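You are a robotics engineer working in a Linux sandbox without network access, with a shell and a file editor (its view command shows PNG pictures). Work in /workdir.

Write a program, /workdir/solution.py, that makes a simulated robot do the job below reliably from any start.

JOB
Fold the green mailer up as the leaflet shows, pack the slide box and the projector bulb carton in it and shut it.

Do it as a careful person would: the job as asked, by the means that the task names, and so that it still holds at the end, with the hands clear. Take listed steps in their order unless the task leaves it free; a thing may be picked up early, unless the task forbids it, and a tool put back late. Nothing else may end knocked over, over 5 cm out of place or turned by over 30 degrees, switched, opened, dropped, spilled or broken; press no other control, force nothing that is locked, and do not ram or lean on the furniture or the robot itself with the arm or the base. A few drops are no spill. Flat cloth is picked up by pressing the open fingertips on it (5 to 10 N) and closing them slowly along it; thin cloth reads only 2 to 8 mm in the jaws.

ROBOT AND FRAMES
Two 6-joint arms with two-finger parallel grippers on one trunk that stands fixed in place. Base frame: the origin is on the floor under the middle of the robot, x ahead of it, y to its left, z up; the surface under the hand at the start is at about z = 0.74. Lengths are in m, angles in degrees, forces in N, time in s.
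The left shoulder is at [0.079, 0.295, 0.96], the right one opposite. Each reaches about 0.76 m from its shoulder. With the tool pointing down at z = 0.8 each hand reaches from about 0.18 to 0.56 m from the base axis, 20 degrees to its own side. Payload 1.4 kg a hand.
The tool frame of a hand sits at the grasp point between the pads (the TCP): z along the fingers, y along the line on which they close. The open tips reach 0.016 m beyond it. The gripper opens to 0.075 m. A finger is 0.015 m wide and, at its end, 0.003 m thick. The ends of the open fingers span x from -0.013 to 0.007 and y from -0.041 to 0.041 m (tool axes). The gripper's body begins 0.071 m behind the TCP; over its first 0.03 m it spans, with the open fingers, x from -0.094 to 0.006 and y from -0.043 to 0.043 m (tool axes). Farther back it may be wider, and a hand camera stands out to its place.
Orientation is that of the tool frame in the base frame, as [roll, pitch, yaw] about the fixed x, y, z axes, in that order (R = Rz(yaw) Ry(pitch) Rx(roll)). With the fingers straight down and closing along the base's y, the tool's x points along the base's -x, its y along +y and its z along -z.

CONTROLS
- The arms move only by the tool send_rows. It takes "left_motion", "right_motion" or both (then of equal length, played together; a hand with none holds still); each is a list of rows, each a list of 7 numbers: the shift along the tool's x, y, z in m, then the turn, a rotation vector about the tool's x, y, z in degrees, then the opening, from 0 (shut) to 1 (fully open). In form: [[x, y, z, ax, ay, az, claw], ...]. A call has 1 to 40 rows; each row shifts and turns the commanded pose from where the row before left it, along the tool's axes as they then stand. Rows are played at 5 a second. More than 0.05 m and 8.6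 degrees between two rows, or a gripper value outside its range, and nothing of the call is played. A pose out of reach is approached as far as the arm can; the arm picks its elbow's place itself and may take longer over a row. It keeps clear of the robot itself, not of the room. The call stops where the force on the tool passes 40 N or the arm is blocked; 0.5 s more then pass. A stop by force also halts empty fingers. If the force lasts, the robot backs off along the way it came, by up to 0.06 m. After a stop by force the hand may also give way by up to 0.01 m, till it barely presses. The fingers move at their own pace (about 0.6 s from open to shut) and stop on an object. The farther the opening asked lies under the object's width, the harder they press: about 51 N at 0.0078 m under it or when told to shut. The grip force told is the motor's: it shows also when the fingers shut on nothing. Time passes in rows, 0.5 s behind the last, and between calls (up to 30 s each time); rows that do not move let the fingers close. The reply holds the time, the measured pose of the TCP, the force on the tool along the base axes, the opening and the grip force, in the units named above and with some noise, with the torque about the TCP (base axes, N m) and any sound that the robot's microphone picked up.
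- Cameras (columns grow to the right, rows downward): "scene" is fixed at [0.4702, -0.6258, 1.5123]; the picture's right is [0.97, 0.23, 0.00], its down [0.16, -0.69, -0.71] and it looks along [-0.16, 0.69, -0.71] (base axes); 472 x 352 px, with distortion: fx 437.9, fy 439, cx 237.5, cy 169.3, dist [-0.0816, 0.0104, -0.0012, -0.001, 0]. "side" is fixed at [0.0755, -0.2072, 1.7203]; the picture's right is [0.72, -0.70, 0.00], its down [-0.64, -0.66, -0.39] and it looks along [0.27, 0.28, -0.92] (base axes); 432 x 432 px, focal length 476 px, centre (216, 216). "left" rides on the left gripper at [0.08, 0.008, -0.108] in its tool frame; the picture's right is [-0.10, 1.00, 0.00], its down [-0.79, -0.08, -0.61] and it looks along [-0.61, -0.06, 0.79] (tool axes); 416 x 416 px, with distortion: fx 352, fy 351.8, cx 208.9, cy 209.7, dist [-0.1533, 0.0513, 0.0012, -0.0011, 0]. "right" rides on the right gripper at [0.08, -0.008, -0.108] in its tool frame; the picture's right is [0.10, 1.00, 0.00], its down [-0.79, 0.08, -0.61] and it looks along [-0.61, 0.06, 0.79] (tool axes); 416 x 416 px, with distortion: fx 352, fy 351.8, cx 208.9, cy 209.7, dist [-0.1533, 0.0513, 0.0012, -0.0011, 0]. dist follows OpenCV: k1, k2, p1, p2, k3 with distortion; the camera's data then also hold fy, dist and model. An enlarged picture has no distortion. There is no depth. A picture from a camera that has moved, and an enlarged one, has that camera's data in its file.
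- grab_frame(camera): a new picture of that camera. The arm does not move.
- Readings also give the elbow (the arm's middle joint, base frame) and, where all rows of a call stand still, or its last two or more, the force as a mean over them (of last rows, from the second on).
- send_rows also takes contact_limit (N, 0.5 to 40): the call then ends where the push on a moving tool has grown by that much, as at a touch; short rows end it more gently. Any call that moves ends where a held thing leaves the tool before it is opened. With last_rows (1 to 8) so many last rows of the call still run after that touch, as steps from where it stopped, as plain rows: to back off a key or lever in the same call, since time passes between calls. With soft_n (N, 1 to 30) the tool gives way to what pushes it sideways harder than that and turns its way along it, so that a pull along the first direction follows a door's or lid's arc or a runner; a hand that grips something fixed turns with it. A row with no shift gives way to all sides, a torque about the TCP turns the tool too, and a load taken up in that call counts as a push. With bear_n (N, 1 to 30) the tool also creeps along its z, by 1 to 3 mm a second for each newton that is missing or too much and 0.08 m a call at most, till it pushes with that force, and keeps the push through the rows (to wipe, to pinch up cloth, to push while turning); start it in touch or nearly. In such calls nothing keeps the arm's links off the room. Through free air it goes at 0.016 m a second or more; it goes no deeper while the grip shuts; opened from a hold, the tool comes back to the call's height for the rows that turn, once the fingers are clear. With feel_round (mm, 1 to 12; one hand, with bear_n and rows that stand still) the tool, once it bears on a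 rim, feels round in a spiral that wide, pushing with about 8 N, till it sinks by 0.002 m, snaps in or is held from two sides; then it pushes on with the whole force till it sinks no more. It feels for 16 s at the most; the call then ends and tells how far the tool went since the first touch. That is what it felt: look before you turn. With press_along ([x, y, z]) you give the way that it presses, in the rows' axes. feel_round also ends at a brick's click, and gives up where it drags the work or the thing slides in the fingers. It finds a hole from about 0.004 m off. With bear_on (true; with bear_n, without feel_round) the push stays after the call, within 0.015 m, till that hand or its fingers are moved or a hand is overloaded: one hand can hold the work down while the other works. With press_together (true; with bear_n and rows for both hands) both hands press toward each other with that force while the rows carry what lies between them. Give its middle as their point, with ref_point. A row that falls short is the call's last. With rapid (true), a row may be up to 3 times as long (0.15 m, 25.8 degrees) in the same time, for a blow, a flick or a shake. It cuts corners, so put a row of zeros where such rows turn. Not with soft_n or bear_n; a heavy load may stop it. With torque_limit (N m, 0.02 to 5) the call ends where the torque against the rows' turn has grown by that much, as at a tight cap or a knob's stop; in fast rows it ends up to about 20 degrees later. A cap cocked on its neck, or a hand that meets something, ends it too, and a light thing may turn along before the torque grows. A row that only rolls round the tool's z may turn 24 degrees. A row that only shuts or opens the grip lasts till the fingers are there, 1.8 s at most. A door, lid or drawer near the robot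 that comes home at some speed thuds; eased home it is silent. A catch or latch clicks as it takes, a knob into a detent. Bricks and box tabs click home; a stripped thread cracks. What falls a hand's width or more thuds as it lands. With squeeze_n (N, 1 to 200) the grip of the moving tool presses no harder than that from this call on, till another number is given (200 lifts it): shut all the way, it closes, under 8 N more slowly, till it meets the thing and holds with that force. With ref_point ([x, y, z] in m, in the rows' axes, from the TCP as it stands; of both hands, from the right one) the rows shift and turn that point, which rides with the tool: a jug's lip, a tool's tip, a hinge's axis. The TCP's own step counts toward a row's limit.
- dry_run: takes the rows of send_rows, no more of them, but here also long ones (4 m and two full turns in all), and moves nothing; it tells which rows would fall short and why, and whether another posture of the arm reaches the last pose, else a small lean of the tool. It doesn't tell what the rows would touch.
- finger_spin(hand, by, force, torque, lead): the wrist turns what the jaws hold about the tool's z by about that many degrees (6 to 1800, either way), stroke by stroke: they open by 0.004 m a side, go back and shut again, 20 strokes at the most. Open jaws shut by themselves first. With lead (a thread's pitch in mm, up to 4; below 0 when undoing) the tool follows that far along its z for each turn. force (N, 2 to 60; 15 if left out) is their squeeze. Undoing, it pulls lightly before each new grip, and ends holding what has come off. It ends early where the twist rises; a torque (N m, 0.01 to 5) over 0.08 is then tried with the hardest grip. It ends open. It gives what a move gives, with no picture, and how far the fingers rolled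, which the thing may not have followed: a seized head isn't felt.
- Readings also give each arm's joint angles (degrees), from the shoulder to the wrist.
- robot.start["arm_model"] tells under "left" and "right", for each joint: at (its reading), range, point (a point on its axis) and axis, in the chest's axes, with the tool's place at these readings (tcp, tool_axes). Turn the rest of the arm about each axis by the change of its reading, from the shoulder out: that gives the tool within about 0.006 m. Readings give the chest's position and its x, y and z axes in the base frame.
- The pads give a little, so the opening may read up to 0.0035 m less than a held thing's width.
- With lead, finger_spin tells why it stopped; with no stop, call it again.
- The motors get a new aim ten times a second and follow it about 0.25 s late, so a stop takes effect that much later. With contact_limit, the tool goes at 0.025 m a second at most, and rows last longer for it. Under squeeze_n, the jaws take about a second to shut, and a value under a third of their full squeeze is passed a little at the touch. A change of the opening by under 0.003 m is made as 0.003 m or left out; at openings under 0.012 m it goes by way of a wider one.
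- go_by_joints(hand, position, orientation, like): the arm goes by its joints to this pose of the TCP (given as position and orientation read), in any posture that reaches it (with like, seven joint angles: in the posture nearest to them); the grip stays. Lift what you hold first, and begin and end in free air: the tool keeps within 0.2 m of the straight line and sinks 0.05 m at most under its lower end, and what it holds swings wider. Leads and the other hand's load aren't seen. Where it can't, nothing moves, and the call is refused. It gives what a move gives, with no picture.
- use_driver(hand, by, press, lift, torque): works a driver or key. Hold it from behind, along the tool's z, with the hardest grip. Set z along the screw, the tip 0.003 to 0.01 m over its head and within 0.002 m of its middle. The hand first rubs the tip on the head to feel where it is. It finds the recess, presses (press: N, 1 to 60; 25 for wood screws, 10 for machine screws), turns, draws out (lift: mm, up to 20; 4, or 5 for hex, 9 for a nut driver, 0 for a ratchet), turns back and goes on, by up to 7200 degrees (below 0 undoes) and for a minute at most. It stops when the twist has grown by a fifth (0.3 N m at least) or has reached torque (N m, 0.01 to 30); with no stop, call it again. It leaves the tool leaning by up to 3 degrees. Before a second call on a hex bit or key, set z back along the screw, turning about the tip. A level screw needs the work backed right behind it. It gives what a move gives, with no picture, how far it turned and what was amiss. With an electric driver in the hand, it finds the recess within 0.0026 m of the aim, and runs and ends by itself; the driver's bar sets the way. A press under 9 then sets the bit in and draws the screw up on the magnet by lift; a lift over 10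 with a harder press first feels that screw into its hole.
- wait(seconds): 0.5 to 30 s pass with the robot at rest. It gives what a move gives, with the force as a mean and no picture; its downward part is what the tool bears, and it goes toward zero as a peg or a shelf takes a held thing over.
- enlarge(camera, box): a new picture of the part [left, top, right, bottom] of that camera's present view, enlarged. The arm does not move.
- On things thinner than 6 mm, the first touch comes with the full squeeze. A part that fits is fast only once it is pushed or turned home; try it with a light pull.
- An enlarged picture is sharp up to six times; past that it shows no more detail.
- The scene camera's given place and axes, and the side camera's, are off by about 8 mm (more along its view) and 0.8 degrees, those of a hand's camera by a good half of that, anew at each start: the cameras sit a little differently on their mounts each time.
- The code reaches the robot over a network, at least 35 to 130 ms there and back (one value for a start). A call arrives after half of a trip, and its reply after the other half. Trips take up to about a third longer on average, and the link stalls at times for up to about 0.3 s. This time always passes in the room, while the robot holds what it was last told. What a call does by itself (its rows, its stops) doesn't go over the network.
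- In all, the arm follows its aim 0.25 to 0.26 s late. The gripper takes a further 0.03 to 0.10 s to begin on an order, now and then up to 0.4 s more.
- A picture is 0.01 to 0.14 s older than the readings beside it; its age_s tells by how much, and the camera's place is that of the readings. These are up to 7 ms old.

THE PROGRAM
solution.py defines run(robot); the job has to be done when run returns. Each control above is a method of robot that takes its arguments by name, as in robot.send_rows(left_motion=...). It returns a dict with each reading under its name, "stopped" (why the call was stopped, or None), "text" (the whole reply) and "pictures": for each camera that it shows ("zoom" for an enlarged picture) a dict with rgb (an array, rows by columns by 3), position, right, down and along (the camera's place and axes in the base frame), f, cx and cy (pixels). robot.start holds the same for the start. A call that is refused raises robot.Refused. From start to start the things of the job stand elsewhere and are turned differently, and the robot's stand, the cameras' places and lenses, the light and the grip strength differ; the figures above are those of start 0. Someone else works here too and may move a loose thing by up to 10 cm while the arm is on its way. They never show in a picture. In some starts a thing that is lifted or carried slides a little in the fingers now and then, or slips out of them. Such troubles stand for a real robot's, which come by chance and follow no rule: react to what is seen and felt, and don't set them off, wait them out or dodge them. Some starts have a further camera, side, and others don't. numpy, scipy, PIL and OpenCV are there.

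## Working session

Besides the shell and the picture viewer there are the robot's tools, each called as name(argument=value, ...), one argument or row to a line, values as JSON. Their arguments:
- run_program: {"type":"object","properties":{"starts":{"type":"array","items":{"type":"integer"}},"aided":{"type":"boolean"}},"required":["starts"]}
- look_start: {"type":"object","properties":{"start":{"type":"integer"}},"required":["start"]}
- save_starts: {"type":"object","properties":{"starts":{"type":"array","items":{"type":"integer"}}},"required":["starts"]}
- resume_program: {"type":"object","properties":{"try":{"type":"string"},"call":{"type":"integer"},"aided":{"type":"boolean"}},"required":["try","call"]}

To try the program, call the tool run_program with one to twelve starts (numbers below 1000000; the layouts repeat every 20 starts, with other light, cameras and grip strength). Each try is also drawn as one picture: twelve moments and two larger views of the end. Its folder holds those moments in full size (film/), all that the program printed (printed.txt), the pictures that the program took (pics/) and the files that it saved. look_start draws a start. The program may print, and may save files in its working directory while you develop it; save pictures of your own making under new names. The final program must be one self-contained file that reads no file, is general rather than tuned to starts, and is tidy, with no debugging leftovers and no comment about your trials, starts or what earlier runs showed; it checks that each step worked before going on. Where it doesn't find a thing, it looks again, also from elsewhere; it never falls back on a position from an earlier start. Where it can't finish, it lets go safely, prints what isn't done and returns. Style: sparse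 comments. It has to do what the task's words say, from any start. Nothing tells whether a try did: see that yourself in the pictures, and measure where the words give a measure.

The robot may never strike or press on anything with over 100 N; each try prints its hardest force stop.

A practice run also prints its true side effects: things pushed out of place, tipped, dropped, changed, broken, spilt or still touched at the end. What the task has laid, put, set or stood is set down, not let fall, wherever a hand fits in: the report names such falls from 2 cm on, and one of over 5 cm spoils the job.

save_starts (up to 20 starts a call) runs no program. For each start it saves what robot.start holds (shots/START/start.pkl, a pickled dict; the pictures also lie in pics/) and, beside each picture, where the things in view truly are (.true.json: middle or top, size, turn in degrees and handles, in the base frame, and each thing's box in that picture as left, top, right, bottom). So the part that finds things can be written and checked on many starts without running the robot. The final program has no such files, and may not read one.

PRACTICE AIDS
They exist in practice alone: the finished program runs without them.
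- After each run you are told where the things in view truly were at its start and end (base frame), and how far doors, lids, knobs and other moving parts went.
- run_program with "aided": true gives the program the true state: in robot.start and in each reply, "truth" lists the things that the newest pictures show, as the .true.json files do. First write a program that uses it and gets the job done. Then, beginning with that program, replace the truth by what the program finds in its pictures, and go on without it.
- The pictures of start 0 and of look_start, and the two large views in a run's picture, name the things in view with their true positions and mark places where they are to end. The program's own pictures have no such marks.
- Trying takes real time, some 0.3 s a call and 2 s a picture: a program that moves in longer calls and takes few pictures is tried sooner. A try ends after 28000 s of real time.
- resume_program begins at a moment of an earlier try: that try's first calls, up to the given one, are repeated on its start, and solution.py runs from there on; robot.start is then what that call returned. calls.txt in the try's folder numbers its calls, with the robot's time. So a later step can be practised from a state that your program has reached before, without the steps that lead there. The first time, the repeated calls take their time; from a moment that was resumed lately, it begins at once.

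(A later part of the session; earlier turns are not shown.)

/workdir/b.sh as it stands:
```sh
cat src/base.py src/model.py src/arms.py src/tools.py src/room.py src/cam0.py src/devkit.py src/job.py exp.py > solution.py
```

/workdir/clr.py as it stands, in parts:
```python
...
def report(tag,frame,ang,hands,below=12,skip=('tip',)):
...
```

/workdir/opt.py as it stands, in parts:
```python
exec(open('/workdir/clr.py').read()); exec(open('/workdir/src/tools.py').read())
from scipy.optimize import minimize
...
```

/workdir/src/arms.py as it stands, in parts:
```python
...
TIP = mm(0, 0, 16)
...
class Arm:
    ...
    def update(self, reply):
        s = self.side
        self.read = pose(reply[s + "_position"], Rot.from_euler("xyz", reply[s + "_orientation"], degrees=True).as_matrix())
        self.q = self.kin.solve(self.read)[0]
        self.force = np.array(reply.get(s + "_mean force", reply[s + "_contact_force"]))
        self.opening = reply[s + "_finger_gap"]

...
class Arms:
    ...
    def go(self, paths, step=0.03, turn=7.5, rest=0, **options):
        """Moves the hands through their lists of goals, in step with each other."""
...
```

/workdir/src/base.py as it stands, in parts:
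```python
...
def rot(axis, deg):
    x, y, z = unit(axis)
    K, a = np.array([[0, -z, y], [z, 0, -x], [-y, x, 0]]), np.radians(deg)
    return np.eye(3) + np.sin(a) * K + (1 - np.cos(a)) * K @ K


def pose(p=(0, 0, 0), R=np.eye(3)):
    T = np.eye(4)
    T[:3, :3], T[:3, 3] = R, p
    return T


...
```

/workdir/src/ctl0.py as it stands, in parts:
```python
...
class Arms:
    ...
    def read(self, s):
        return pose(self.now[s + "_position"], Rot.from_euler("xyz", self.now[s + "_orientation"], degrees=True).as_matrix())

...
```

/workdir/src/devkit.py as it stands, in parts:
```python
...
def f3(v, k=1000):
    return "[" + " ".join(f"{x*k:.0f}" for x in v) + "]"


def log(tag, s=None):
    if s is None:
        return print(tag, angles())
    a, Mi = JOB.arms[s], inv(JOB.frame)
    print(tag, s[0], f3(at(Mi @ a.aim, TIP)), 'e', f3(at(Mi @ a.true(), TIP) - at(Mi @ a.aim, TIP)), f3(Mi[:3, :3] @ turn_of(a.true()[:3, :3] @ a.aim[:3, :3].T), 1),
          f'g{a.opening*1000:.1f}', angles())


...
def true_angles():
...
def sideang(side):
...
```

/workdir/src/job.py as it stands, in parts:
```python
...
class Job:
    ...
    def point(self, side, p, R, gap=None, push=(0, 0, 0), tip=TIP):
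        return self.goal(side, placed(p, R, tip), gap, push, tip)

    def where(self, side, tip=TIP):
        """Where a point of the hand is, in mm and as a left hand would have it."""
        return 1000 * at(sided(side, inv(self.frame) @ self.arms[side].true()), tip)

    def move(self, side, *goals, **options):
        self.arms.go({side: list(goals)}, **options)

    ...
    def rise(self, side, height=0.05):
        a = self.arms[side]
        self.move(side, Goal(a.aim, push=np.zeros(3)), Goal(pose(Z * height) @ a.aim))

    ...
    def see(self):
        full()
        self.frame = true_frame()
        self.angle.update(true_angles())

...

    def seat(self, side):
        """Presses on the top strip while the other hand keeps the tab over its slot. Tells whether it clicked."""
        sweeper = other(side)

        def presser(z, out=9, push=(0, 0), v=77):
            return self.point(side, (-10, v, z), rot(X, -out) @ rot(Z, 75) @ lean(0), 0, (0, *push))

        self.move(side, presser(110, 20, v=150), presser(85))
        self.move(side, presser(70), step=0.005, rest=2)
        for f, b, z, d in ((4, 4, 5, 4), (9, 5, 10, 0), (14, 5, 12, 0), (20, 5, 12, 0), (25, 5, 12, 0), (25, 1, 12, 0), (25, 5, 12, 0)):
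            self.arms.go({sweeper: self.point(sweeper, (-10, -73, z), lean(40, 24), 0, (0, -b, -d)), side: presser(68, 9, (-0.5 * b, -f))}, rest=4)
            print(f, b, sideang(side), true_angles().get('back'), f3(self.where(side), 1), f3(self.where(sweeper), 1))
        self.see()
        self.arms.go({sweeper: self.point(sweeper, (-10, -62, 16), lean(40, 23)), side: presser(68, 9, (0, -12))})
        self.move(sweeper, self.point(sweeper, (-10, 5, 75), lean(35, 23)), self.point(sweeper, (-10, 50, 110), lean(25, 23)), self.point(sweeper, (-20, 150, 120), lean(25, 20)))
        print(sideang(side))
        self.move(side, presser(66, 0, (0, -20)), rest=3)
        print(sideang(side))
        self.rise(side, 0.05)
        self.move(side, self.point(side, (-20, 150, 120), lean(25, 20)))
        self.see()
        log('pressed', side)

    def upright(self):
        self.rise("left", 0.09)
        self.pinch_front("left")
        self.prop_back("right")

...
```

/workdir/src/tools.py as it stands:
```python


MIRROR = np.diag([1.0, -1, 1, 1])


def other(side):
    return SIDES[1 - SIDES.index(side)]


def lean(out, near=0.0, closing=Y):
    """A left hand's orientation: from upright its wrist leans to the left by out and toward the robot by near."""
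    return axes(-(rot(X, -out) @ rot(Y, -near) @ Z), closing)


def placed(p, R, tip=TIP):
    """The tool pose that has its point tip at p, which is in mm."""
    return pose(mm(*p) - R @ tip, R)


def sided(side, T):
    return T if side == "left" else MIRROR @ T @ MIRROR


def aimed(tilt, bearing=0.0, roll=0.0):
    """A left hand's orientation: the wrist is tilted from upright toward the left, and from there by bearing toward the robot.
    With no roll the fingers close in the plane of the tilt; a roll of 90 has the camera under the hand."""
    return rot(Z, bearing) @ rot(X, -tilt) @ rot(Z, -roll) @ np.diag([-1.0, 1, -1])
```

```bash
cd /workdir; cat src/devkit.py src/room.py src/cam0.py; cat clr.py; cat d10.py
```

```text
import pickle, glob, os
CAL = {18: {'left': [0.81, 0.56, -1.57, 1.56, 4.57, -1.37], 'right': [1.22, -0.5, -0.09, -1.26, 1.27, -0.28]},
       15: {'left': [-0.53, -0.36, -0.32, -1.53, -0.05, -1.85], 'right': [-0.09, -0.51, 0.12, -3.15, -1.98, -2.06]}}


class Counted:
    def __init__(self, robot, n=0):
        self.robot, self.n, self.start, self.Refused, self.truth, self.time = robot, n, robot.start, robot.Refused, robot.start.get('truth', []), robot.start['time']

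    def __getattr__(self, name):
        def call(**k):
            self.n += 1
            r = getattr(self.robot, name)(**k)
            self.truth, self.time = r.get('truth', self.truth), r.get('time', self.time)
            return r
        return call


def nick(n):
    n = n.replace("green mailer", "").replace("wall", "").replace("flap", "").strip()
    return "".join(w[0].upper() if w in ("left", "right") else w[:2] for w in n.split())


def true_frame():
    for t in RB.truth:
        if t["name"] == "green mailer":
            return pose([*t["centre"][:2], 0.7415], rot(Z, (t["yaw"] + 180) % 180 - 90))


def angles():
    s = " ".join(f"{nick(t['name'])}={t['now']:.0f}" for t in sorted(RB.truth, key=lambda t: t["name"]) if "now" in t and t["name"].startswith("green") and abs(t["now"]) > 0.6)
    m = [t for t in RB.truth if t["name"] == "green mailer"]
    return s + (f" | {m[0]['centre']} y{(m[0]['yaw']+180)%180-90:.0f} t{m[0]['tilt']}" if m else "")


def f3(v, k=1000):
    return "[" + " ".join(f"{x*k:.0f}" for x in v) + "]"


def log(tag, s=None):
    if s is None:
        return print(tag, angles())
    a, Mi = JOB.arms[s], inv(JOB.frame)
    print(tag, s[0], f3(at(Mi @ a.aim, TIP)), 'e', f3(at(Mi @ a.true(), TIP) - at(Mi @ a.aim, TIP)), f3(Mi[:3, :3] @ turn_of(a.true()[:3, :3] @ a.aim[:3, :3].T), 1),
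          f'g{a.opening*1000:.1f}', angles())


def peek(p=(0, 0, 40), h=.2, cam='scene'):
    c = CAMS[cam]
    P = at(JOB.frame, np.array(p) / 1000)
    u, v = project(c, P)
    r = c["f"] * h / ((P - c["position"]) @ c["along"])
    H, W = c["rgb"].shape[:2]
    return RB.enlarge(camera=cam, box=[int(max(0, u - r)), int(max(0, v - r)), int(min(W, u + r)), int(min(H, v + r))])


def true_angles():
    out = {}
    for t in RB.truth:
        if "now" in t and t["name"].startswith("green mailer "):
            n = t["name"][13:].replace(" wall top", " top").replace(" wall", "").replace("lid wing", "wing").replace(" flap", "").replace("lid tuck", "tuck")
            out[n] = t["now"]
    return out


def full(cams=('side', 'left', 'right')):
    T, P = {}, {}
    for c in cams:
        P[c] = RB.grab_frame(camera=c)['pictures'][c]
        T.update({t['name']: t for t in RB.truth})
    P['zoom'] = peek((20, 0, 50), 0.25)['pictures']['zoom']
    T.update({t['name']: t for t in RB.truth})
    RB.truth = list(T.values())
    pickle.dump((P, RB.truth, {s: (JOB.arms[s].read, JOB.arms[s].q, JOB.arms[s].push, JOB.arms[s].true(), JOB.arms[s].opening) for s in SIDES}), open(f'view_{RB.n:03d}.pkl', 'wb'))


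def save(name):
    arms = JOB.arms
    arms.wait(0.5)
    robot, now, jr = arms.robot, arms.now, JOB.robot
    arms.robot = JOB.robot = arms.now = None
    pickle.dump((RB.n, RB.time, name, CAMS, {k: v for k, v in JOB.__dict__.items() if k != 'arms'},
                 {s: {k: v for k, v in arms[s].__dict__.items() if k != 'kin'} for s in SIDES}, MODEL), open(f'ck_{name}.pkl', 'wb'))
    arms.robot, arms.now, JOB.robot = robot, now, jr
    print(f'== {name} done at call {RB.n}, t={RB.time:.0f}')


def begin(robot, cls):
    """Returns the name of the last stage that is done."""
    global RB, JOB, CAMS, MODEL
    done = None
    if robot.start['time'] > 0:
        best = None
        for f in sorted(glob.glob('/workdir/runs/*/ck_*.pkl'), reverse=True):
            ck = pickle.load(open(f, 'rb'))
            if abs(ck[1] - robot.start['time']) < 0.02 and all(np.abs(ck[5][s]['read'][:3, 3] - robot.start[s + '_position']).max() < 5e-4 for s in SIDES):
                best = ck
                break
        n, _, done, CAMS, job, arms, MODEL = best
        robot.start['arm_model'] = MODEL
        RB = Counted(robot, n)
        JOB = cls(RB)
        JOB.__dict__.update({k: v for k, v in job.items() if k != 'robot'})
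        for s in SIDES:
            JOB.arms[s].__dict__.update(arms[s])
            JOB.arms[s].push = np.r_[JOB.arms[s].push, 0, 0, 0][:6]
    else:
        RB, CAMS, MODEL = Counted(robot), robot.start['pictures'], robot.start['arm_model']
        JOB = cls(RB)
    return done


def said():
    return [l for l in JOB.arms.now["text"].split("\n") if not l.startswith(("left_", "right_", "time", "chest")) and 'joints allow' not in l]


def sideang(side):
    s = said()
    RB.grab_frame(camera='side')
    A = true_angles()
    if f'{side} top' not in A:
        RB.grab_frame(camera=side)
        A.update(true_angles())
    return ' '.join(str(A.get(f'{side} {n}', -99)) for n in ('outer', 'top', 'inner')) + (str(s) if s else '')


TABLE = 0.74
SIZE = {"slide box": mm(100, 54, 19), "bulb carton": mm(85, 40, 19)}
HOME, WORK = (pose([x, -0.01, TABLE + HALF]) for x in (0.30, 0.40))
PARK = {"left": pose([0.47, 0.295, TABLE]), "right": pose([0.51, -0.23, TABLE], rot(Z, 90))}


def rectangle(T, low, high):
    return at(T, [(low[0], low[1], 0), (high[0], low[1], 0), (high[0], high[1], 0), (low[0], high[1], 0)])


def footprint(name, T, fingers=0.0):
    half = SIZE[name] / 2 + fingers * Y
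    return rectangle(T, -half, half)


def sweep(A, B):
    """The ground that the flat mailer covers on its way from A to B."""
    return [at(blend(A, B, s), np.pad(p[3], ((0, 0), (0, 1)))) for s in np.linspace(0, 1, 12) for p in PANELS.values()]


ELBOW_ROOM = sweep(HOME, HOME) + [rectangle(HOME, mm(-130, -235), mm(165, 235)), rectangle(HOME, mm(60, 0), mm(230, 250))]


class Ground:
    """How far places on the table are from a set of outlines."""

    CELL, CORNER = 0.004, np.array([0, -0.7])

    def __init__(self, outlines):
        free = np.ones((350, 250), np.uint8)
        for outline in outlines:
            cv2.fillPoly(free, [self.cells(outline)], 0)
        self.room = self.CELL * cv2.distanceTransform(free, cv2.DIST_L2, 5)

    def cells(self, points):
        return np.clip((points[:, :2] - self.CORNER) / self.CELL + 0.5, 0, (249, 349)).astype(np.int32)

    def around(self, outline):
        edge = np.linspace(outline, np.roll(outline, 1, 0), 12).reshape(-1, 3)
        return self.room[tuple(self.cells(edge).T[::-1])].min()


def grasps(steep=False):
    """Tool poses in an item's frame, the best first."""
    leans = ((0, 0), (12, 0)) if steep else ((12, 0), (0, 0), (25, 0), (-15, 0), (35, 0), (-30, 0), (12, 10), (12, -10), (30, 10), (30, -10), (-30, 10), (-30, -10))
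    return [placed((0, 0, 7 + abs(pitch) / 10), rot(Z, yaw) @ rot(Y, -pitch) @ rot(X, roll) @ lean(0)) for pitch, roll in leans for yaw in (0, 180)]


def spots(side):
    """Places to put an item down, the best first."""
    best = PARK[side]
    all_ = [pose([x, y, TABLE], rot(Z, yaw)) for x in np.arange(0.325, 0.53, 0.015) for y in np.arange(-0.28, 0.3, 0.0125) for yaw in (0, 90)]
    return [best] + sorted(all_, key=lambda T: np.linalg.norm(T[:3, 3] - best[:3, 3]))


def project(cam, P):
    d = np.asarray(P, float) - cam["position"]
    z = d @ cam["along"]
    x, y = d @ cam["right"] / z, d @ cam["down"] / z
    if "dist" in cam:
        k1, k2, p1, p2, k3 = cam["dist"]
        r2 = x * x + y * y
        g = 1 + r2 * (k1 + r2 * (k2 + r2 * k3))
        x, y = x * g + 2 * p1 * x * y + p2 * (r2 + 2 * x * x), y * g + p1 * (r2 + 2 * y * y) + 2 * p2 * x * y
    return np.stack([cam["cx"] + cam["f"] * x, cam["cy"] + cam.get("fy", cam["f"]) * y], -1)


def zoom(robot, name, P, half):
    cam = robot.start["pictures"].get(name) or CAMS[name]
    u, v = project(cam, P)
    r = cam["f"] * half / ((np.asarray(P) - cam["position"]) @ cam["along"])
    h, w = cam["rgb"].shape[:2]
    return robot.enlarge(camera=name, box=[int(max(0, u - r)), int(max(0, v - r)), int(min(w, u + r)), int(min(h, v + r))])
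import pickle
for f in ('base','model','arms'): exec(open(f'/workdir/src/{f}.py').read())
from scipy.spatial.distance import cdist
st=pickle.load(open('/workdir/shots/18/start.pkl','rb'))
K={s:Kin(st['arm_model'][s],np.array(st['chest position'])) for s in SIDES}
def line(a,b,r,step=8):
    a,b=np.array(a,float),np.array(b,float); n=max(2,int(np.linalg.norm(b-a)/step)+1)
    return np.c_[np.linspace(a,b,n),np.full(n,r)]
import functools
@functools.lru_cache(None)
def hand(gap,sign):
    P={}; f=[]; t0=[]
    for z,x0 in ((15,-5),(10,-11),(4,-17),(-3,-24),(-11,-32),(-20,-41),(-30,-52),(-40,-66),(-52,-96)):
        r=(2.5+.28*(16-z))/2
        for s in (1,-1): (t0 if z>5 else f).append(line([6-r,s*(gap/2+r),z],[x0+r,s*(gap/2+r),z],r))
    P['tip']=np.vstack(t0); P['finger']=np.vstack(f)
    w=max(44,gap/2+27)
    P['rail']=np.vstack([line([-91,y,z],[-1,y,z],7,10) for y in np.linspace(-37,37,7) for z in (-67,-81)]+[line([-91,s*(w-5),-65],[-1,s*(w-5),-65],5,10) for s in (1,-1)])
    P['box']=line([-85,-5,-97],[-85,5,-97],12)
    P['cyl']=line([-44,0,-100],[-44,0,-170],29,15)
    P['cam']=np.vstack([line([-15,0,-122],[80,8*sign,-122],6),line([88,8*sign,-121],[88,8*sign,-121],18)])
    return {k:v/1000 for k,v in P.items()}
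def body(s,T,gap):
    k=K[s]; q,m=k.solve(T); F,p,a=k.chain(q)
    P={n:np.c_[at(T,v[:,:3]),v[:,3]] for n,v in hand(round(gap*1000),1 if s=='left' else -1).items()}
    w=at(T,[-.044,0,-.166])
    P['m5']=line(w*1e3,(w+a[4]*.042)*1e3,30,15)/1e3
    P['j4']=line(p[3]*1e3,p[4]*1e3,32,15)/1e3
    P['fore']=line(p[2]*1e3,p[3]*1e3,32,15)/1e3
    return P,q,m
def poly_d(Q,O):
    A,B=O,np.roll(O,-1,0); E=B-A; D=Q[:,None]-A
    t=np.clip((D*E).sum(2)/(E*E).sum(1),0,1); d=np.linalg.norm(D-t[...,None]*E,axis=2).min(1)
    c=((A[:,1]>Q[:,1:])!=(B[:,1]>Q[:,1:]))&(Q[:,:1]<A[:,0]+(Q[:,1:]-A[:,1])*E[:,0]/np.where(E[:,1]==0,1e-12,E[:,1]))
    return np.where(c.sum(1)%2,0,d)
def dists(P,frame,ang):
    out={}; names=list(P); S=np.vstack([P[n] for n in names]); idx=np.cumsum([0]+[len(P[n]) for n in names[:-1]])
    def put(k,d):
        for n,v in zip(names,np.minimum.reduceat(d-S[:,3],idx)): out[n,k]=v*1000
    for k,T in panel_poses(frame,ang).items():
        if abs(T[2,2]-1)<1e-6 and T[2,3]<.742: continue
        Q=at(inv(T),S[:,:3]); put(k,np.hypot(poly_d(Q[:,:2],PANELS[k][3]),Q[:,2])-HALF)
    put('table',S[:,2]-.743)
    d=np.maximum(np.array([-1,-1,.80])-S[:,:3],S[:,:3]-[.16,1,.89]); put('plate',np.linalg.norm(np.maximum(d,0),axis=1)+np.minimum(d.max(1),0))
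    return out
def report(tag,frame,ang,hands,below=12,skip=('tip',)):
    B={}; s=tag
    for side,(T,gap) in hands.items():
        P,q,m=body(side,T,gap); B[side]=P; d=dists(P,frame,ang)
        s+=f" | {side[0]} q{q.round().astype(int).tolist()} sp{m:.0f} "+" ".join(f"{a}/{b.replace('left ','L').replace('right ','R')}:{v:.0f}" for (a,b),v in sorted(d.items(),key=lambda kv:kv[1]) if v<below and a not in skip)
    if len(B)==2:
        d={(i,j):(cdist(a[:,:3],b[:,:3])-a[:,3:]-b[:,3]).min()*1000 for i,a in B['left'].items() for j,b in B['right'].items()}
        k=min(d,key=d.get); s+=f" | LR {k[0]}/{k[1]}:{d[k]:.0f}"
    print(s)
exec(open('/workdir/opt.py').read())
M=pose([.40,-.01,.7415])
def P(side,p,R,tip=TIP): return M@sided(side,placed(p,R,tip))
E={'back':81,'front':84,'left back ear':90,'left front ear':90,'right back ear':90,'right front ear':90}
side='right';h='left'
a=dict(E); a.update(dict(zip([side+' outer',side+' top',side+' inner'],(90,67,113))))
for L,n,u in ((15,24,-15),(22,24,-15)):
  for out,near,hu in ((30,24,-6),(36,24,-6),(42,24,-6),(36,30,0)):
    report(str((L,n,out,near,hu)),M,a,{side:(P(side,(u,78,70),lean(L,n)),0.004),h:(P(h,(hu,-71,2),lean(out,near)),0)},14)
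a.update({'left outer':90,'left top':67,'left inner':113})
side,h=h,side
for out,near,hu in ((30,24,-6),(36,24,-6)):
    report(str((out,near,hu)),M,a,{side:(P(side,(-15,78,70),lean(20,24)),0.004),h:(P(h,(hu,-71,2),lean(out,near)),0)},14)
```

```bash
cd /workdir; ls runs | tail -8; cat runs/097_start18/printed.txt | tail -40; cat show.sh mont.py; ls runs/102_start18
```

```text
095_start18
096_start18
097_start18
098_start18
099_start18
100_start18
101_start18
102_start18
propped r [1 -149 90] e [1 1 0] [-0 -0 0] g0.0 ba=88 fr=84 Lbaea=88 Lfrea=90 li=-1 Rfrea=90 Rin=110 Rou=90 Rto=68 | [0.403, -0.035, 0.741] y-4 t0
5 4 90.4 75.0 105.2 84.6 [-13 74 69] [-15 -74 6]
9 5 90.4 78.3 101.9 84.6 [-12 73 69] [-14 -73 8]
14 5 90.4 79.7 100.6['heard: click'] 87.0 [-11 72 70] [-14 -73 8]
20 5 90.4 79.9 100.4 87.1 [-10 72 70] [-14 -74 9]
24 4 90.4 80.8 99.5 87.2 [-12 74 66] [-14 -73 9]
90.4 81.9 97.4
90.4 91.1 88.3
pressed r [-21 -170 120] e [1 2 1] [-0 -0 -0] g0.0 Lbaea=88 Lfrea=90 Lliwi=-1 li=-1 Rbaea=90 Rfrea=90 Rin=88 Rou=90 Rto=91 | [0.404, -0.035, 0.741] y-4 t0
== seat_right done at call 315, t=458
pry0 l [-28 185 0] e [1 3 -3] [2 -1 -0] g74.5 Lbaea=88 Lfrea=90 Lliwi=-1 Rbaea=90 Rfrea=90 Rin=88 Rou=90 Rto=91 | [0.401, -0.047, 0.742] y-6 t0
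pry1 l [-28 183 2] e [3 4 -2] [1 -0 0] g62.0 Lbaea=88 Lfrea=90 Lin=4 Lliwi=-1 Rbaea=90 Rfrea=90 Rin=88 Rou=90 Rto=91 | [0.402, -0.041, 0.742] y-6 t0
pry2 l [-28 179 18] e [20 -15 -10] [-7 -4 4] g44.0 Lbaea=88 Lfrea=90 Lin=3 Lto=-1 Rbaea=89 Rfrea=90 Rin=88 Rou=90 Rto=91 | [0.397, -0.054, 0.741] y-12 t0
pry3 l [-52 198 48] e [-1 1 -1] [-0 0 0] g50.0 Lbaea=88 Lfrea=90 Lin=3 Lliwi=1 Lto=-1 Rbaea=89 Rfrea=90 Rin=88 Rou=90 Rto=91 | [0.391, -0.059, 0.741] y-14 t0
pry0 l [-28 185 0] e [2 2 -2] [2 -1 -0] g74.5 Lbaea=88 Lfrea=90 Lin=3 Lliwi=1 Rin=88 Rou=90 Rto=91 | [0.392, -0.069, 0.742] y-18 t0
pry1 l [-28 183 2] e [2 5 -2] [1 -1 -0] g62.3 Lbaea=88 Lfrea=90 Lin=9 Lliwi=1 Lto=-1 Rin=89 Rou=90 Rto=91 | [0.393, -0.065, 0.742] y-18 t0
pry2 l [-28 179 18] e [8 -3 -4] [-5 -1 2] g57.4 Lbaea=88 Lfrea=90 Lin=28 Lliwi=1 Lto=2 li=-3 Rin=89 Rou=90 Rto=91 | [0.392, -0.072, 0.741] y-20 t0
pry3 l [-52 193 48] e [-2 3 -0] [-0 0 0] g62.9 Lbaea=88 Lfrea=90 Lin=10 Lliwi=1 Rfrea=90 Rin=89 Rou=90 Rto=91 | [0.386, -0.078, 0.741] y-21 t0
== pry_left done at call 337, t=495
STOP right hand out of reach, approached as far as the arm can: row 4 (row 4: the arm would meet the robot's body; short by 0.016 m and 3.0 degrees)
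TROUBLE a move ended early: right hand out of reach, approached as far as the arm can: row 4 (row 4: the arm would meet the robot's body; short by 0.016 m and 3.0 degrees)
end ba=89 fr=89 Lbaea=88 Lfrea=90 Lin=10 Rbaea=89 Rin=89 Rou=90 Rto=91 | [0.386, -0.082, 0.741] y-22 t0
#!/bin/bash
# show.sh cols size n : montage of last n pics of last run
d=$(ls -d runs/* | tail -1); date +%T
python3 mont.py v/a.png $1 $2 $(ls $d/pics/*.png | tail -$3)
import sys,cv2,numpy as np
def mont(files,out,cols=3,size=None,label=True):
    ims=[cv2.imread(f) if isinstance(f,str) else f for f in files]
    if size:
        ims=[cv2.resize(i,None,fx=size/max(i.shape[:2]),fy=size/max(i.shape[:2]),interpolation=cv2.INTER_CUBIC if size>max(i.shape[:2]) else cv2.INTER_AREA) for i in ims]
    h=max(i.shape[0] for i in ims);w=max(i.shape[1] for i in ims)
    rows=(len(ims)+cols-1)//cols
    M=np.zeros((rows*h,cols*w,3),np.uint8)
    for k,i in enumerate(ims):
        r,c=divmod(k,cols);M[r*h:r*h+i.shape[0],c*w:c*w+i.shape[1]]=i
        if label and isinstance(files[k],str): cv2.putText(M,files[k].split('/')[-1][:-4],(c*w+3,r*h+13),0,.45,(0,255,255),1)
    cv2.imwrite(out,M)
if __name__=='__main__':
    mont(sys.argv[4:],sys.argv[1],int(sys.argv[2]),int(sys.argv[3]) or None)
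calls.txt
ck_rolled.pkl
film
film.png
pics
printed.txt
solution.py
view_247.pkl
view_264.pkl
view_273.pkl
```

```bash
cd /workdir; cat > d11.py <<'E'
exec(open('/workdir/clr.py').read())
exec(open('/workdir/src/tools.py').read())
M=pose([.40,-.02,.7415])
def P(side,p,R,tip=TIP): return M@sided(side,placed(p,R,tip))
E={'back':86,'front':86,'left back ear':90,'left front ear':90,'right back ear':90,'right front ear':90}
side='right';h='left'
a=dict(E); a.update(dict(zip([side+' outer',side+' top',side+' inner'],(90,70,108))))
B=(P(h,(-10,-73,10),lean(40,24)),0)
for name,R in [('nat',lean(10,24)),('in75',rot(X,-9)@rot(Z,75)@lean(0))]+[(f'y{y} o{o} n{n}',rot(X,-o)@rot(Y,-n)@rot(Z,y)@lean(0)) for y in (-90,-60,-40,25,40) for o in (10,15) for n in (10,24)]:
    report(name,M,a,{side:(P(side,(-10,77,69),R),0),h:B},14)
E
python3 d11.py
```

```text
nat | r q[30, 19, 121, 14, 94, 28] sp54 finger/Rinner:7 finger/Rtop:7 finger/Router:9 finger/lid:12 finger/tuck:14 finger/Rwing:14 | l q[44, 43, 112, -21, 82, 37] sp63 finger/Rinner:2 rail/lid:4 rail/front:5 finger/lid:7 finger/Rfront ear:7 finger/front:7 finger/Router:11 finger/Rback ear:11 finger/table:11 | LR rail/finger:8
in75 | r q[21, 29, 107, 41, 82, 96] sp22 finger/Rinner:9 finger/Rtop:9 finger/Router:11 | l q[44, 43, 112, -21, 82, 37] sp63 finger/Rinner:2 rail/lid:4 rail/front:5 finger/lid:7 finger/Rfront ear:7 finger/front:7 finger/Router:11 finger/Rback ear:11 finger/table:11 | LR j4/cam:-5
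y-90 o10 n10 | r q[36, 26, 109, 31, 88, -53] sp57 finger/Rtop:9 finger/Rinner:9 finger/Router:10 | l q[44, 43, 112, -21, 82, 37] sp63 finger/Rinner:2 rail/lid:4 rail/front:5 finger/lid:7 finger/Rfront ear:7 finger/front:7 finger/Router:11 finger/Rback ear:11 finger/table:11 | LR j4/rail:-18
y-90 o10 n24 | r q[40, 20, 123, 13, 98, -49] sp52 finger/Rtop:7 finger/Rinner:7 finger/Router:9 | l q[44, 43, 112, -21, 82, 37] sp63 finger/Rinner:2 rail/lid:4 rail/front:5 finger/lid:7 finger/Rfront ear:7 finger/front:7 finger/Router:11 finger/Rback ear:11 finger/table:11 | LR j4/rail:-19
y-90 o15 n10 | r q[34, 23, 113, 27, 83, -54] sp61 finger/Rtop:9 finger/Rinner:9 finger/Router:10 | l q[44, 43, 112, -21, 82, 37] sp63 finger/Rinner:2 rail/lid:4 rail/front:5 finger/lid:7 finger/Rfront ear:7 finger/front:7 finger/Router:11 finger/Rback ear:11 finger/table:11 | LR rail/finger:-12
y-90 o15 n24 | r q[38, 18, 127, 8, 94, -49] sp48 finger/Rtop:7 finger/Rinner:7 finger/Router:8 | l q[44, 43, 112, -21, 82, 37] sp63 finger/Rinner:2 rail/lid:4 rail/front:5 finger/lid:7 finger/Rfront ear:7 finger/front:7 finger/Router:11 finger/Rback ear:11 finger/table:11 | LR j4/rail:-10
y-60 o10 n10 | r q[33, 28, 105, 33, 87, -26] sp55 rail/tuck:3 rail/lid:5 finger/Rinner:8 finger/Rtop:8 finger/Router:11 | l q[44, 43, 112, -21, 82, 37] sp63 finger/Rinner:2 rail/lid:4 rail/front:5 finger/lid:7 finger/Rfront ear:7 finger/front:7 finger/Router:11 finger/Rback ear:11 finger/table:11 | LR j4/rail:-20
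y-60 o10 n24 | r q[37, 21, 120, 15, 97, -22] sp55 finger/Rinner:7 finger/Rtop:7 finger/Router:9 | l q[44, 43, 112, -21, 82, 37] sp63 finger/Rinner:2 rail/lid:4 rail/front:5 finger/lid:7 finger/Rfront ear:7 finger/front:7 finger/Router:11 finger/Rback ear:11 finger/table:11 | LR j4/rail:-20
y-60 o15 n10 | r q[31, 26, 109, 29, 83, -27] sp59 rail/tuck:3 rail/lid:7 finger/Rinner:8 finger/Rtop:8 finger/Router:10 | l q[44, 43, 112, -21, 82, 37] sp63 finger/Rinner:2 rail/lid:4 rail/front:5 finger/lid:7 finger/Rfront ear:7 finger/front:7 finger/Router:11 finger/Rback ear:11 finger/table:11 | LR j4/rail:-13
y-60 o15 n24 | r q[35, 19, 123, 10, 92, -22] sp52 finger/Rtop:7 finger/Rinner:7 finger/Router:9 | l q[44, 43, 112, -21, 82, 37] sp63 finger/Rinner:2 rail/lid:4 rail/front:5 finger/lid:7 finger/Rfront ear:7 finger/front:7 finger/Router:11 finger/Rback ear:11 finger/table:11 | LR j4/rail:-14
y-40 o10 n10 | r q[31, 29, 104, 34, 87, -8] sp54 rail/tuck:-8 rail/lid:-4 finger/lid:1 rail/Rwing:3 finger/tuck:4 finger/Rinner:8 finger/Rtop:8 finger/Router:10 | l q[44, 43, 112, -21, 82, 37] sp63 finger/Rinner:2 rail/lid:4 rail/front:5 finger/lid:7 finger/Rfront ear:7 finger/front:7 finger/Router:11 finger/Rback ear:11 finger/table:11 | LR rail/finger:-11
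y-40 o10 n24 | r q[35, 21, 119, 15, 96, -4] sp56 finger/Rinner:6 finger/Rtop:6 finger/Router:9 | l q[44, 43, 112, -21, 82, 37] sp63 finger/Rinner:2 rail/lid:4 rail/front:5 finger/lid:7 finger/Rfront ear:7 finger/front:7 finger/Router:11 finger/Rback ear:11 finger/table:11 | LR rail/finger:-9
y-40 o15 n10 | r q[29, 27, 107, 30, 82, -9] sp58 rail/tuck:-5 rail/lid:-0 finger/lid:1 finger/tuck:3 rail/Rwing:5 finger/Rinner:8 finger/Rtop:8 finger/Router:10 finger/Rwing:11 | l q[44, 43, 112, -21, 82, 37] sp63 finger/Rinner:2 rail/lid:4 rail/front:5 finger/lid:7 finger/Rfront ear:7 finger/front:7 finger/Router:11 finger/Rback ear:11 finger/table:11 | LR rail/finger:-10
y-40 o15 n24 | r q[33, 19, 122, 11, 91, -4] sp53 finger/Rinner:6 finger/Rtop:6 finger/Router:9 | l q[44, 43, 112, -21, 82, 37] sp63 finger/Rinner:2 rail/lid:4 rail/front:5 finger/lid:7 finger/Rfront ear:7 finger/front:7 finger/Router:11 finger/Rback ear:11 finger/table:11 | LR rail/finger:-6
y25 o10 n10 | r q[24, 27, 109, 31, 85, 51] sp57 finger/Rwing:-8 rail/Rwing:6 finger/Rinner:8 finger/Rtop:8 finger/Router:11 rail/lid:11 | l q[44, 43, 112, -21, 82, 37] sp63 finger/Rinner:2 rail/lid:4 rail/front:5 finger/lid:7 finger/Rfront ear:7 finger/front:7 finger/Router:11 finger/Rback ear:11 finger/table:11 | LR rail/finger:10
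y25 o10 n24 | r q[28, 18, 125, 12, 93, 54] sp50 finger/Rinner:7 finger/Rtop:7 finger/Router:9 | l q[44, 43, 112, -21, 82, 37] sp63 finger/Rinner:2 rail/lid:4 rail/front:5 finger/lid:7 finger/Rfront ear:7 finger/front:7 finger/Router:11 finger/Rback ear:11 finger/table:11 | LR rail/finger:10
y25 o15 n10 | r q[22, 26, 112, 27, 80, 50] sp61 finger/Rwing:-9 rail/Rwing:7 finger/Rtop:8 finger/Rinner:8 finger/Router:10 | l q[44, 43, 112, -21, 82, 37] sp63 finger/Rinner:2 rail/lid:4 rail/front:5 finger/lid:7 finger/Rfront ear:7 finger/front:7 finger/Router:11 finger/Rback ear:11 finger/table:11 | LR rail/finger:13
y25 o15 n24 | r q[25, 17, 128, 7, 88, 54] sp47 finger/Rtop:7 finger/Rinner:7 finger/Router:8 | l q[44, 43, 112, -21, 82, 37] sp63 finger/Rinner:2 rail/lid:4 rail/front:5 finger/lid:7 finger/Rfront ear:7 finger/front:7 finger/Router:11 finger/Rback ear:11 finger/table:11 | LR rail/finger:13
y40 o10 n10 | r q[23, 25, 112, 30, 85, 65] sp53 finger/Rwing:3 finger/Rinner:8 finger/Rtop:8 rail/Rwing:9 finger/Router:11 | l q[44, 43, 112, -21, 82, 37] sp63 finger/Rinner:2 rail/lid:4 rail/front:5 finger/lid:7 finger/Rfront ear:7 finger/front:7 finger/Router:11 finger/Rback ear:11 finger/table:11 | LR rail/finger:11
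y40 o10 n24 | r q[27, 17, 127, 10, 92, 68] sp48 finger/Rinner:6 finger/Rtop:6 finger/Router:9 | l q[44, 43, 112, -21, 82, 37] sp63 finger/Rinner:2 rail/lid:4 rail/front:5 finger/lid:7 finger/Rfront ear:7 finger/front:7 finger/Router:11 finger/Rback ear:11 finger/table:11 | LR rail/finger:10
y40 o15 n10 | r q[21, 25, 114, 26, 80, 64] sp54 finger/Rwing:6 rail/Rwing:8 finger/Rinner:8 finger/Rtop:8 finger/Router:10 | l q[44, 43, 112, -21, 82, 37] sp63 finger/Rinner:2 rail/lid:4 rail/front:5 finger/lid:7 finger/Rfront ear:7 finger/front:7 finger/Router:11 finger/Rback ear:11 finger/table:11 | LR rail/finger:15
y40 o15 n24 | r q[24, 16, 130, 6, 87, 68] sp45 finger/Rinner:6 finger/Rtop:6 finger/Router:9 | l q[44, 43, 112, -21, 82, 37] sp63 finger/Rinner:2 rail/lid:4 rail/front:5 finger/lid:7 finger/Rfront ear:7 finger/front:7 finger/Router:11 finger/Rback ear:11 finger/table:11 | LR rail/finger:13
```

```bash
cd /workdir; python3 - <<'E'
import re
s=open('src/job.py').read()
a=s.index("    def seat(self, side):"); b=s.index("    def upright(self):")
s=s[:a]+'''    def seat(self, side):
        """Presses on the top strip while the other hand keeps the tab over its slot. Tells whether it clicked."""
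        sweeper = other(side)

        def presser(z, out=10, push=(0, 0), v=78):
            return self.point(side, (-12, v, z), lean(out, 24), 0.004, (0, *push))

        self.move(side, presser(110, 20, v=130), presser(85))
        self.move(side, presser(71), step=0.005, rest=2)
        for f, b, z, d in ((4, 4, 5, 4), (9, 5, 10, 0), (14, 5, 12, 0), (20, 5, 12, 0), (25, 5, 12, 0), (25, 1, 12, 0)):
            self.arms.go({sweeper: self.point(sweeper, (-8, -73, z), lean(40, 23), 0, (0, -b, -d)), side: presser(69, 10, (-0.5 * b, -f))}, rest=4)
            print(f, b, sideang(side), true_angles().get('back'), f3(self.where(side), 1), f3(self.where(sweeper), 1))
        self.arms.go({sweeper: self.point(sweeper, (-10, -62, 16), lean(40, 23)), side: presser(68, 10, (0, -12))})
        self.move(sweeper, self.point(sweeper, (-10, 5, 75), lean(35, 23)), self.point(sweeper, (-10, 50, 110), lean(25, 23)), self.point(sweeper, (-20, 150, 120), lean(25, 20)))
        print(sideang(side))
        self.move(side, presser(66, -2, (0, -20)), rest=3)
        print(sideang(side))
        self.rise(side, 0.05)
        self.move(side, self.point(side, (-20, 150, 120), lean(25, 20)))
        self.see()
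        log('pressed', side)

'''+s[b:]
open('src/job.py','w').write(s)
E
sh b.sh
```

```text
(no output)
```

resume_program(
  try="102_start18",
  call=265,
  aided=true,
)

```text
start 18: the program ran to its end; ended at 401 s after 20 calls; force stops 0; side effects: ml box right roll is still touched; ml box right inner is still touched; ml box lid is still touched; picture: runs/103_start18/film.png
truly, at the start (base frame, m): green mailer middle [0.336, -0.103, 0.741], turned -91.0 degrees; slide box middle [0.49, 0.253, 0.749], turned -8.0 degrees; green mailer inside top [0.34, -0.103, 0.743], turned -91.0 degrees; projector bulb carton middle [0.543, -0.367, 0.749], turned -74.0 degrees; pump strainer middle [0.375, 0.65, 0.904], turned -90.0 degrees; pump housing middle [0.384, 0.642, 0.869], turned -90.0 degrees; pump gasket middle [0.375, 0.65, 0.841], turned -90.0 degrees; scrap tray middle [0.45, 0.415, 0.754], turned -90.0 degrees; worn impeller middle [0.27, 0.46, 0.753], turned -90.0 degrees; pump motor middle [0.375, 0.65, 0.828], turned -90.0 degrees; knurled panel nut middle [0.26, -0.551, 0.755], turned -90.0 degrees; knurled panel nut middle [0.26, -0.609, 0.755], turned -90.0 degrees; cartridge fuse middle [0.321, -0.58, 0.761], turned -90.0 degrees; cartridge fuse middle [0.369, -0.58, 0.761], turned -90.0 degrees; fuse parts board middle [0.35, -0.58, 0.752], turned -90.0 degrees; main plug middle [0.44, -0.58, 0.772], turned -90.0 degrees
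truly, at the end (base frame, m): green mailer middle [0.405, -0.007, 0.741], turned -93.0 degrees; slide box middle [0.461, 0.286, 0.749], turned -1.0 degrees; green mailer inside top [0.409, -0.007, 0.743], turned -93.0 degrees; projector bulb carton middle [0.543, -0.367, 0.749], turned -74.0 degrees; green mailer right wall top middle [0.401, -0.086, 0.807], turned to 85.8 degrees (shut 90.0, open 0.0); green mailer right inner wall middle [0.401, -0.084, 0.775], turned to 94.6 degrees (shut 90.0, open 0.0); green mailer right front ear middle [0.371, -0.085, 0.773], turned to 90.0 degrees (shut 90.0, open 0.0); green mailer right outer wall middle [0.401, -0.09, 0.774], turned to 90.4 degrees (shut 90.0, open 0.0); green mailer front wall middle [0.353, -0.005, 0.774], turned to 88.1 degrees (shut 90.0, open 0.0); green mailer right lid wing middle [0.457, -0.106, 0.856], turned to 0.1 degrees (shut 90.0, open 0.0); green mailer back wall middle [0.458, -0.01, 0.774], turned to 88.0 degrees (shut 90.0, open 0.0); green mailer lid middle [0.461, -0.01, 0.856], turned to -0.8 degrees (shut 90.0, open 0.0); green mailer left front ear middle [0.379, 0.071, 0.773], turned to 97.1 degrees (shut 90.0, open 0.0); green mailer left back ear middle [0.439, 0.068, 0.773], turned to 96.9 degrees (shut 90.0, open 0.0); green mailer tuck flap middle [0.465, -0.01, 0.935], turned to -0.0 degrees (shut 90.0, open 0.0); green mailer left outer wall middle [0.411, 0.109, 0.742], turned to 0.1 degrees (shut 90.0, open 0.0)
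truly, parts that move: green mailer right inner wall turns from 90 (shut) to 0 (open) degrees: 12.1 at the start, 10.8 to 110.7 on the way, 94.6 at the end; green mailer left front ear turns from 90 (shut) to 0 (open) degrees: 97.4 at the start, 97.1 to 97.4 on the way, 97.1 at the end; green mailer front wall turns from 90 (shut) to 0 (open) degrees: 89.5 at the start, 85.2 to 89.5 on the way, 88.1 at the end; green mailer right wall top turns from 90 (shut) to 0 (open) degrees: 69.3 at the start, 69.3 to 85.8 on the way, 85.8 at the end; green mailer right front ear turns from 90 (shut) to 0 (open) degrees: 97.3 at the start, 89.5 to 97.3 on the way, 90 at the end; green mailer right outer wall turns from 90 (shut) to 0 (open) degrees: 90.5 at the start, 89.9 to 90.5 on the way, 90.4 at the end; green mailer right back ear turns from 90 (shut) to 0 (open) degrees: 92.9 at the start, 89.5 to 94.3 on the way, 90 at the end; green mailer left back ear turns from 90 (shut) to 0 (open) degrees: 97.1 at the start, 96.9 to 97.1 on the way, 96.9 at the end
~1 propped r [0 -160 90] e [2 0 1] [0 -0 0] g0.0 ba=90 fr=85 Lbaea=97 Lfrea=97 li=-1 Rbaea=90 Rfrea=90 Rin=108 Rou=90 Rto=72 | [0.405, -0.006, 0.741] y-2 t0
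4 4 90.4 78.6 101.6 88.2 [-13 76 69] [-15 -74 7]
9 5 90.4 79.6 100.7['heard: click'] 88.0 [-12 75 69] [-16 -74 8]
14 5 90.4 79.9 100.4 88.0 [-11 75 70] [-16 -73 9]
20 5 90.4 83.1 97.3 88.0 [-13 76 68] [-16 -74 9]
STOP right hand out of reach, approached as far as the arm can: row 1 (row 1: the arm would meet the other arm; short by 0.005 m and 1.0 degrees)
TROUBLE a move ended early: right hand out of reach, approached as far as the arm can: row 1 (row 1: the arm would meet the other arm; short by 0.005 m and 1.0 degrees)
end ba=88 fr=88 Lbaea=97 Lfrea=97 li=-1 Rbaea=90 Rfrea=90 Rin=95 Rou=90 Rto=86 | [0.405, -0.007, 0.741] y-3 t0
```

```bash
cd /workdir; python3 - <<'E'
s=open('src/job.py').read()
s=s.replace("((4, 4, 5, 4), (9, 5, 10, 0), (14, 5, 12, 0), (20, 5, 12, 0), (25, 5, 12, 0), (25, 1, 12, 0))","((4, 4, 5, 4), (9, 5, 10, 0), (14, 5, 12, 0), (18, 5, 12, 0))")
open('src/job.py','w').write(s)
E
sh b.sh
```

```text
(no output)
```

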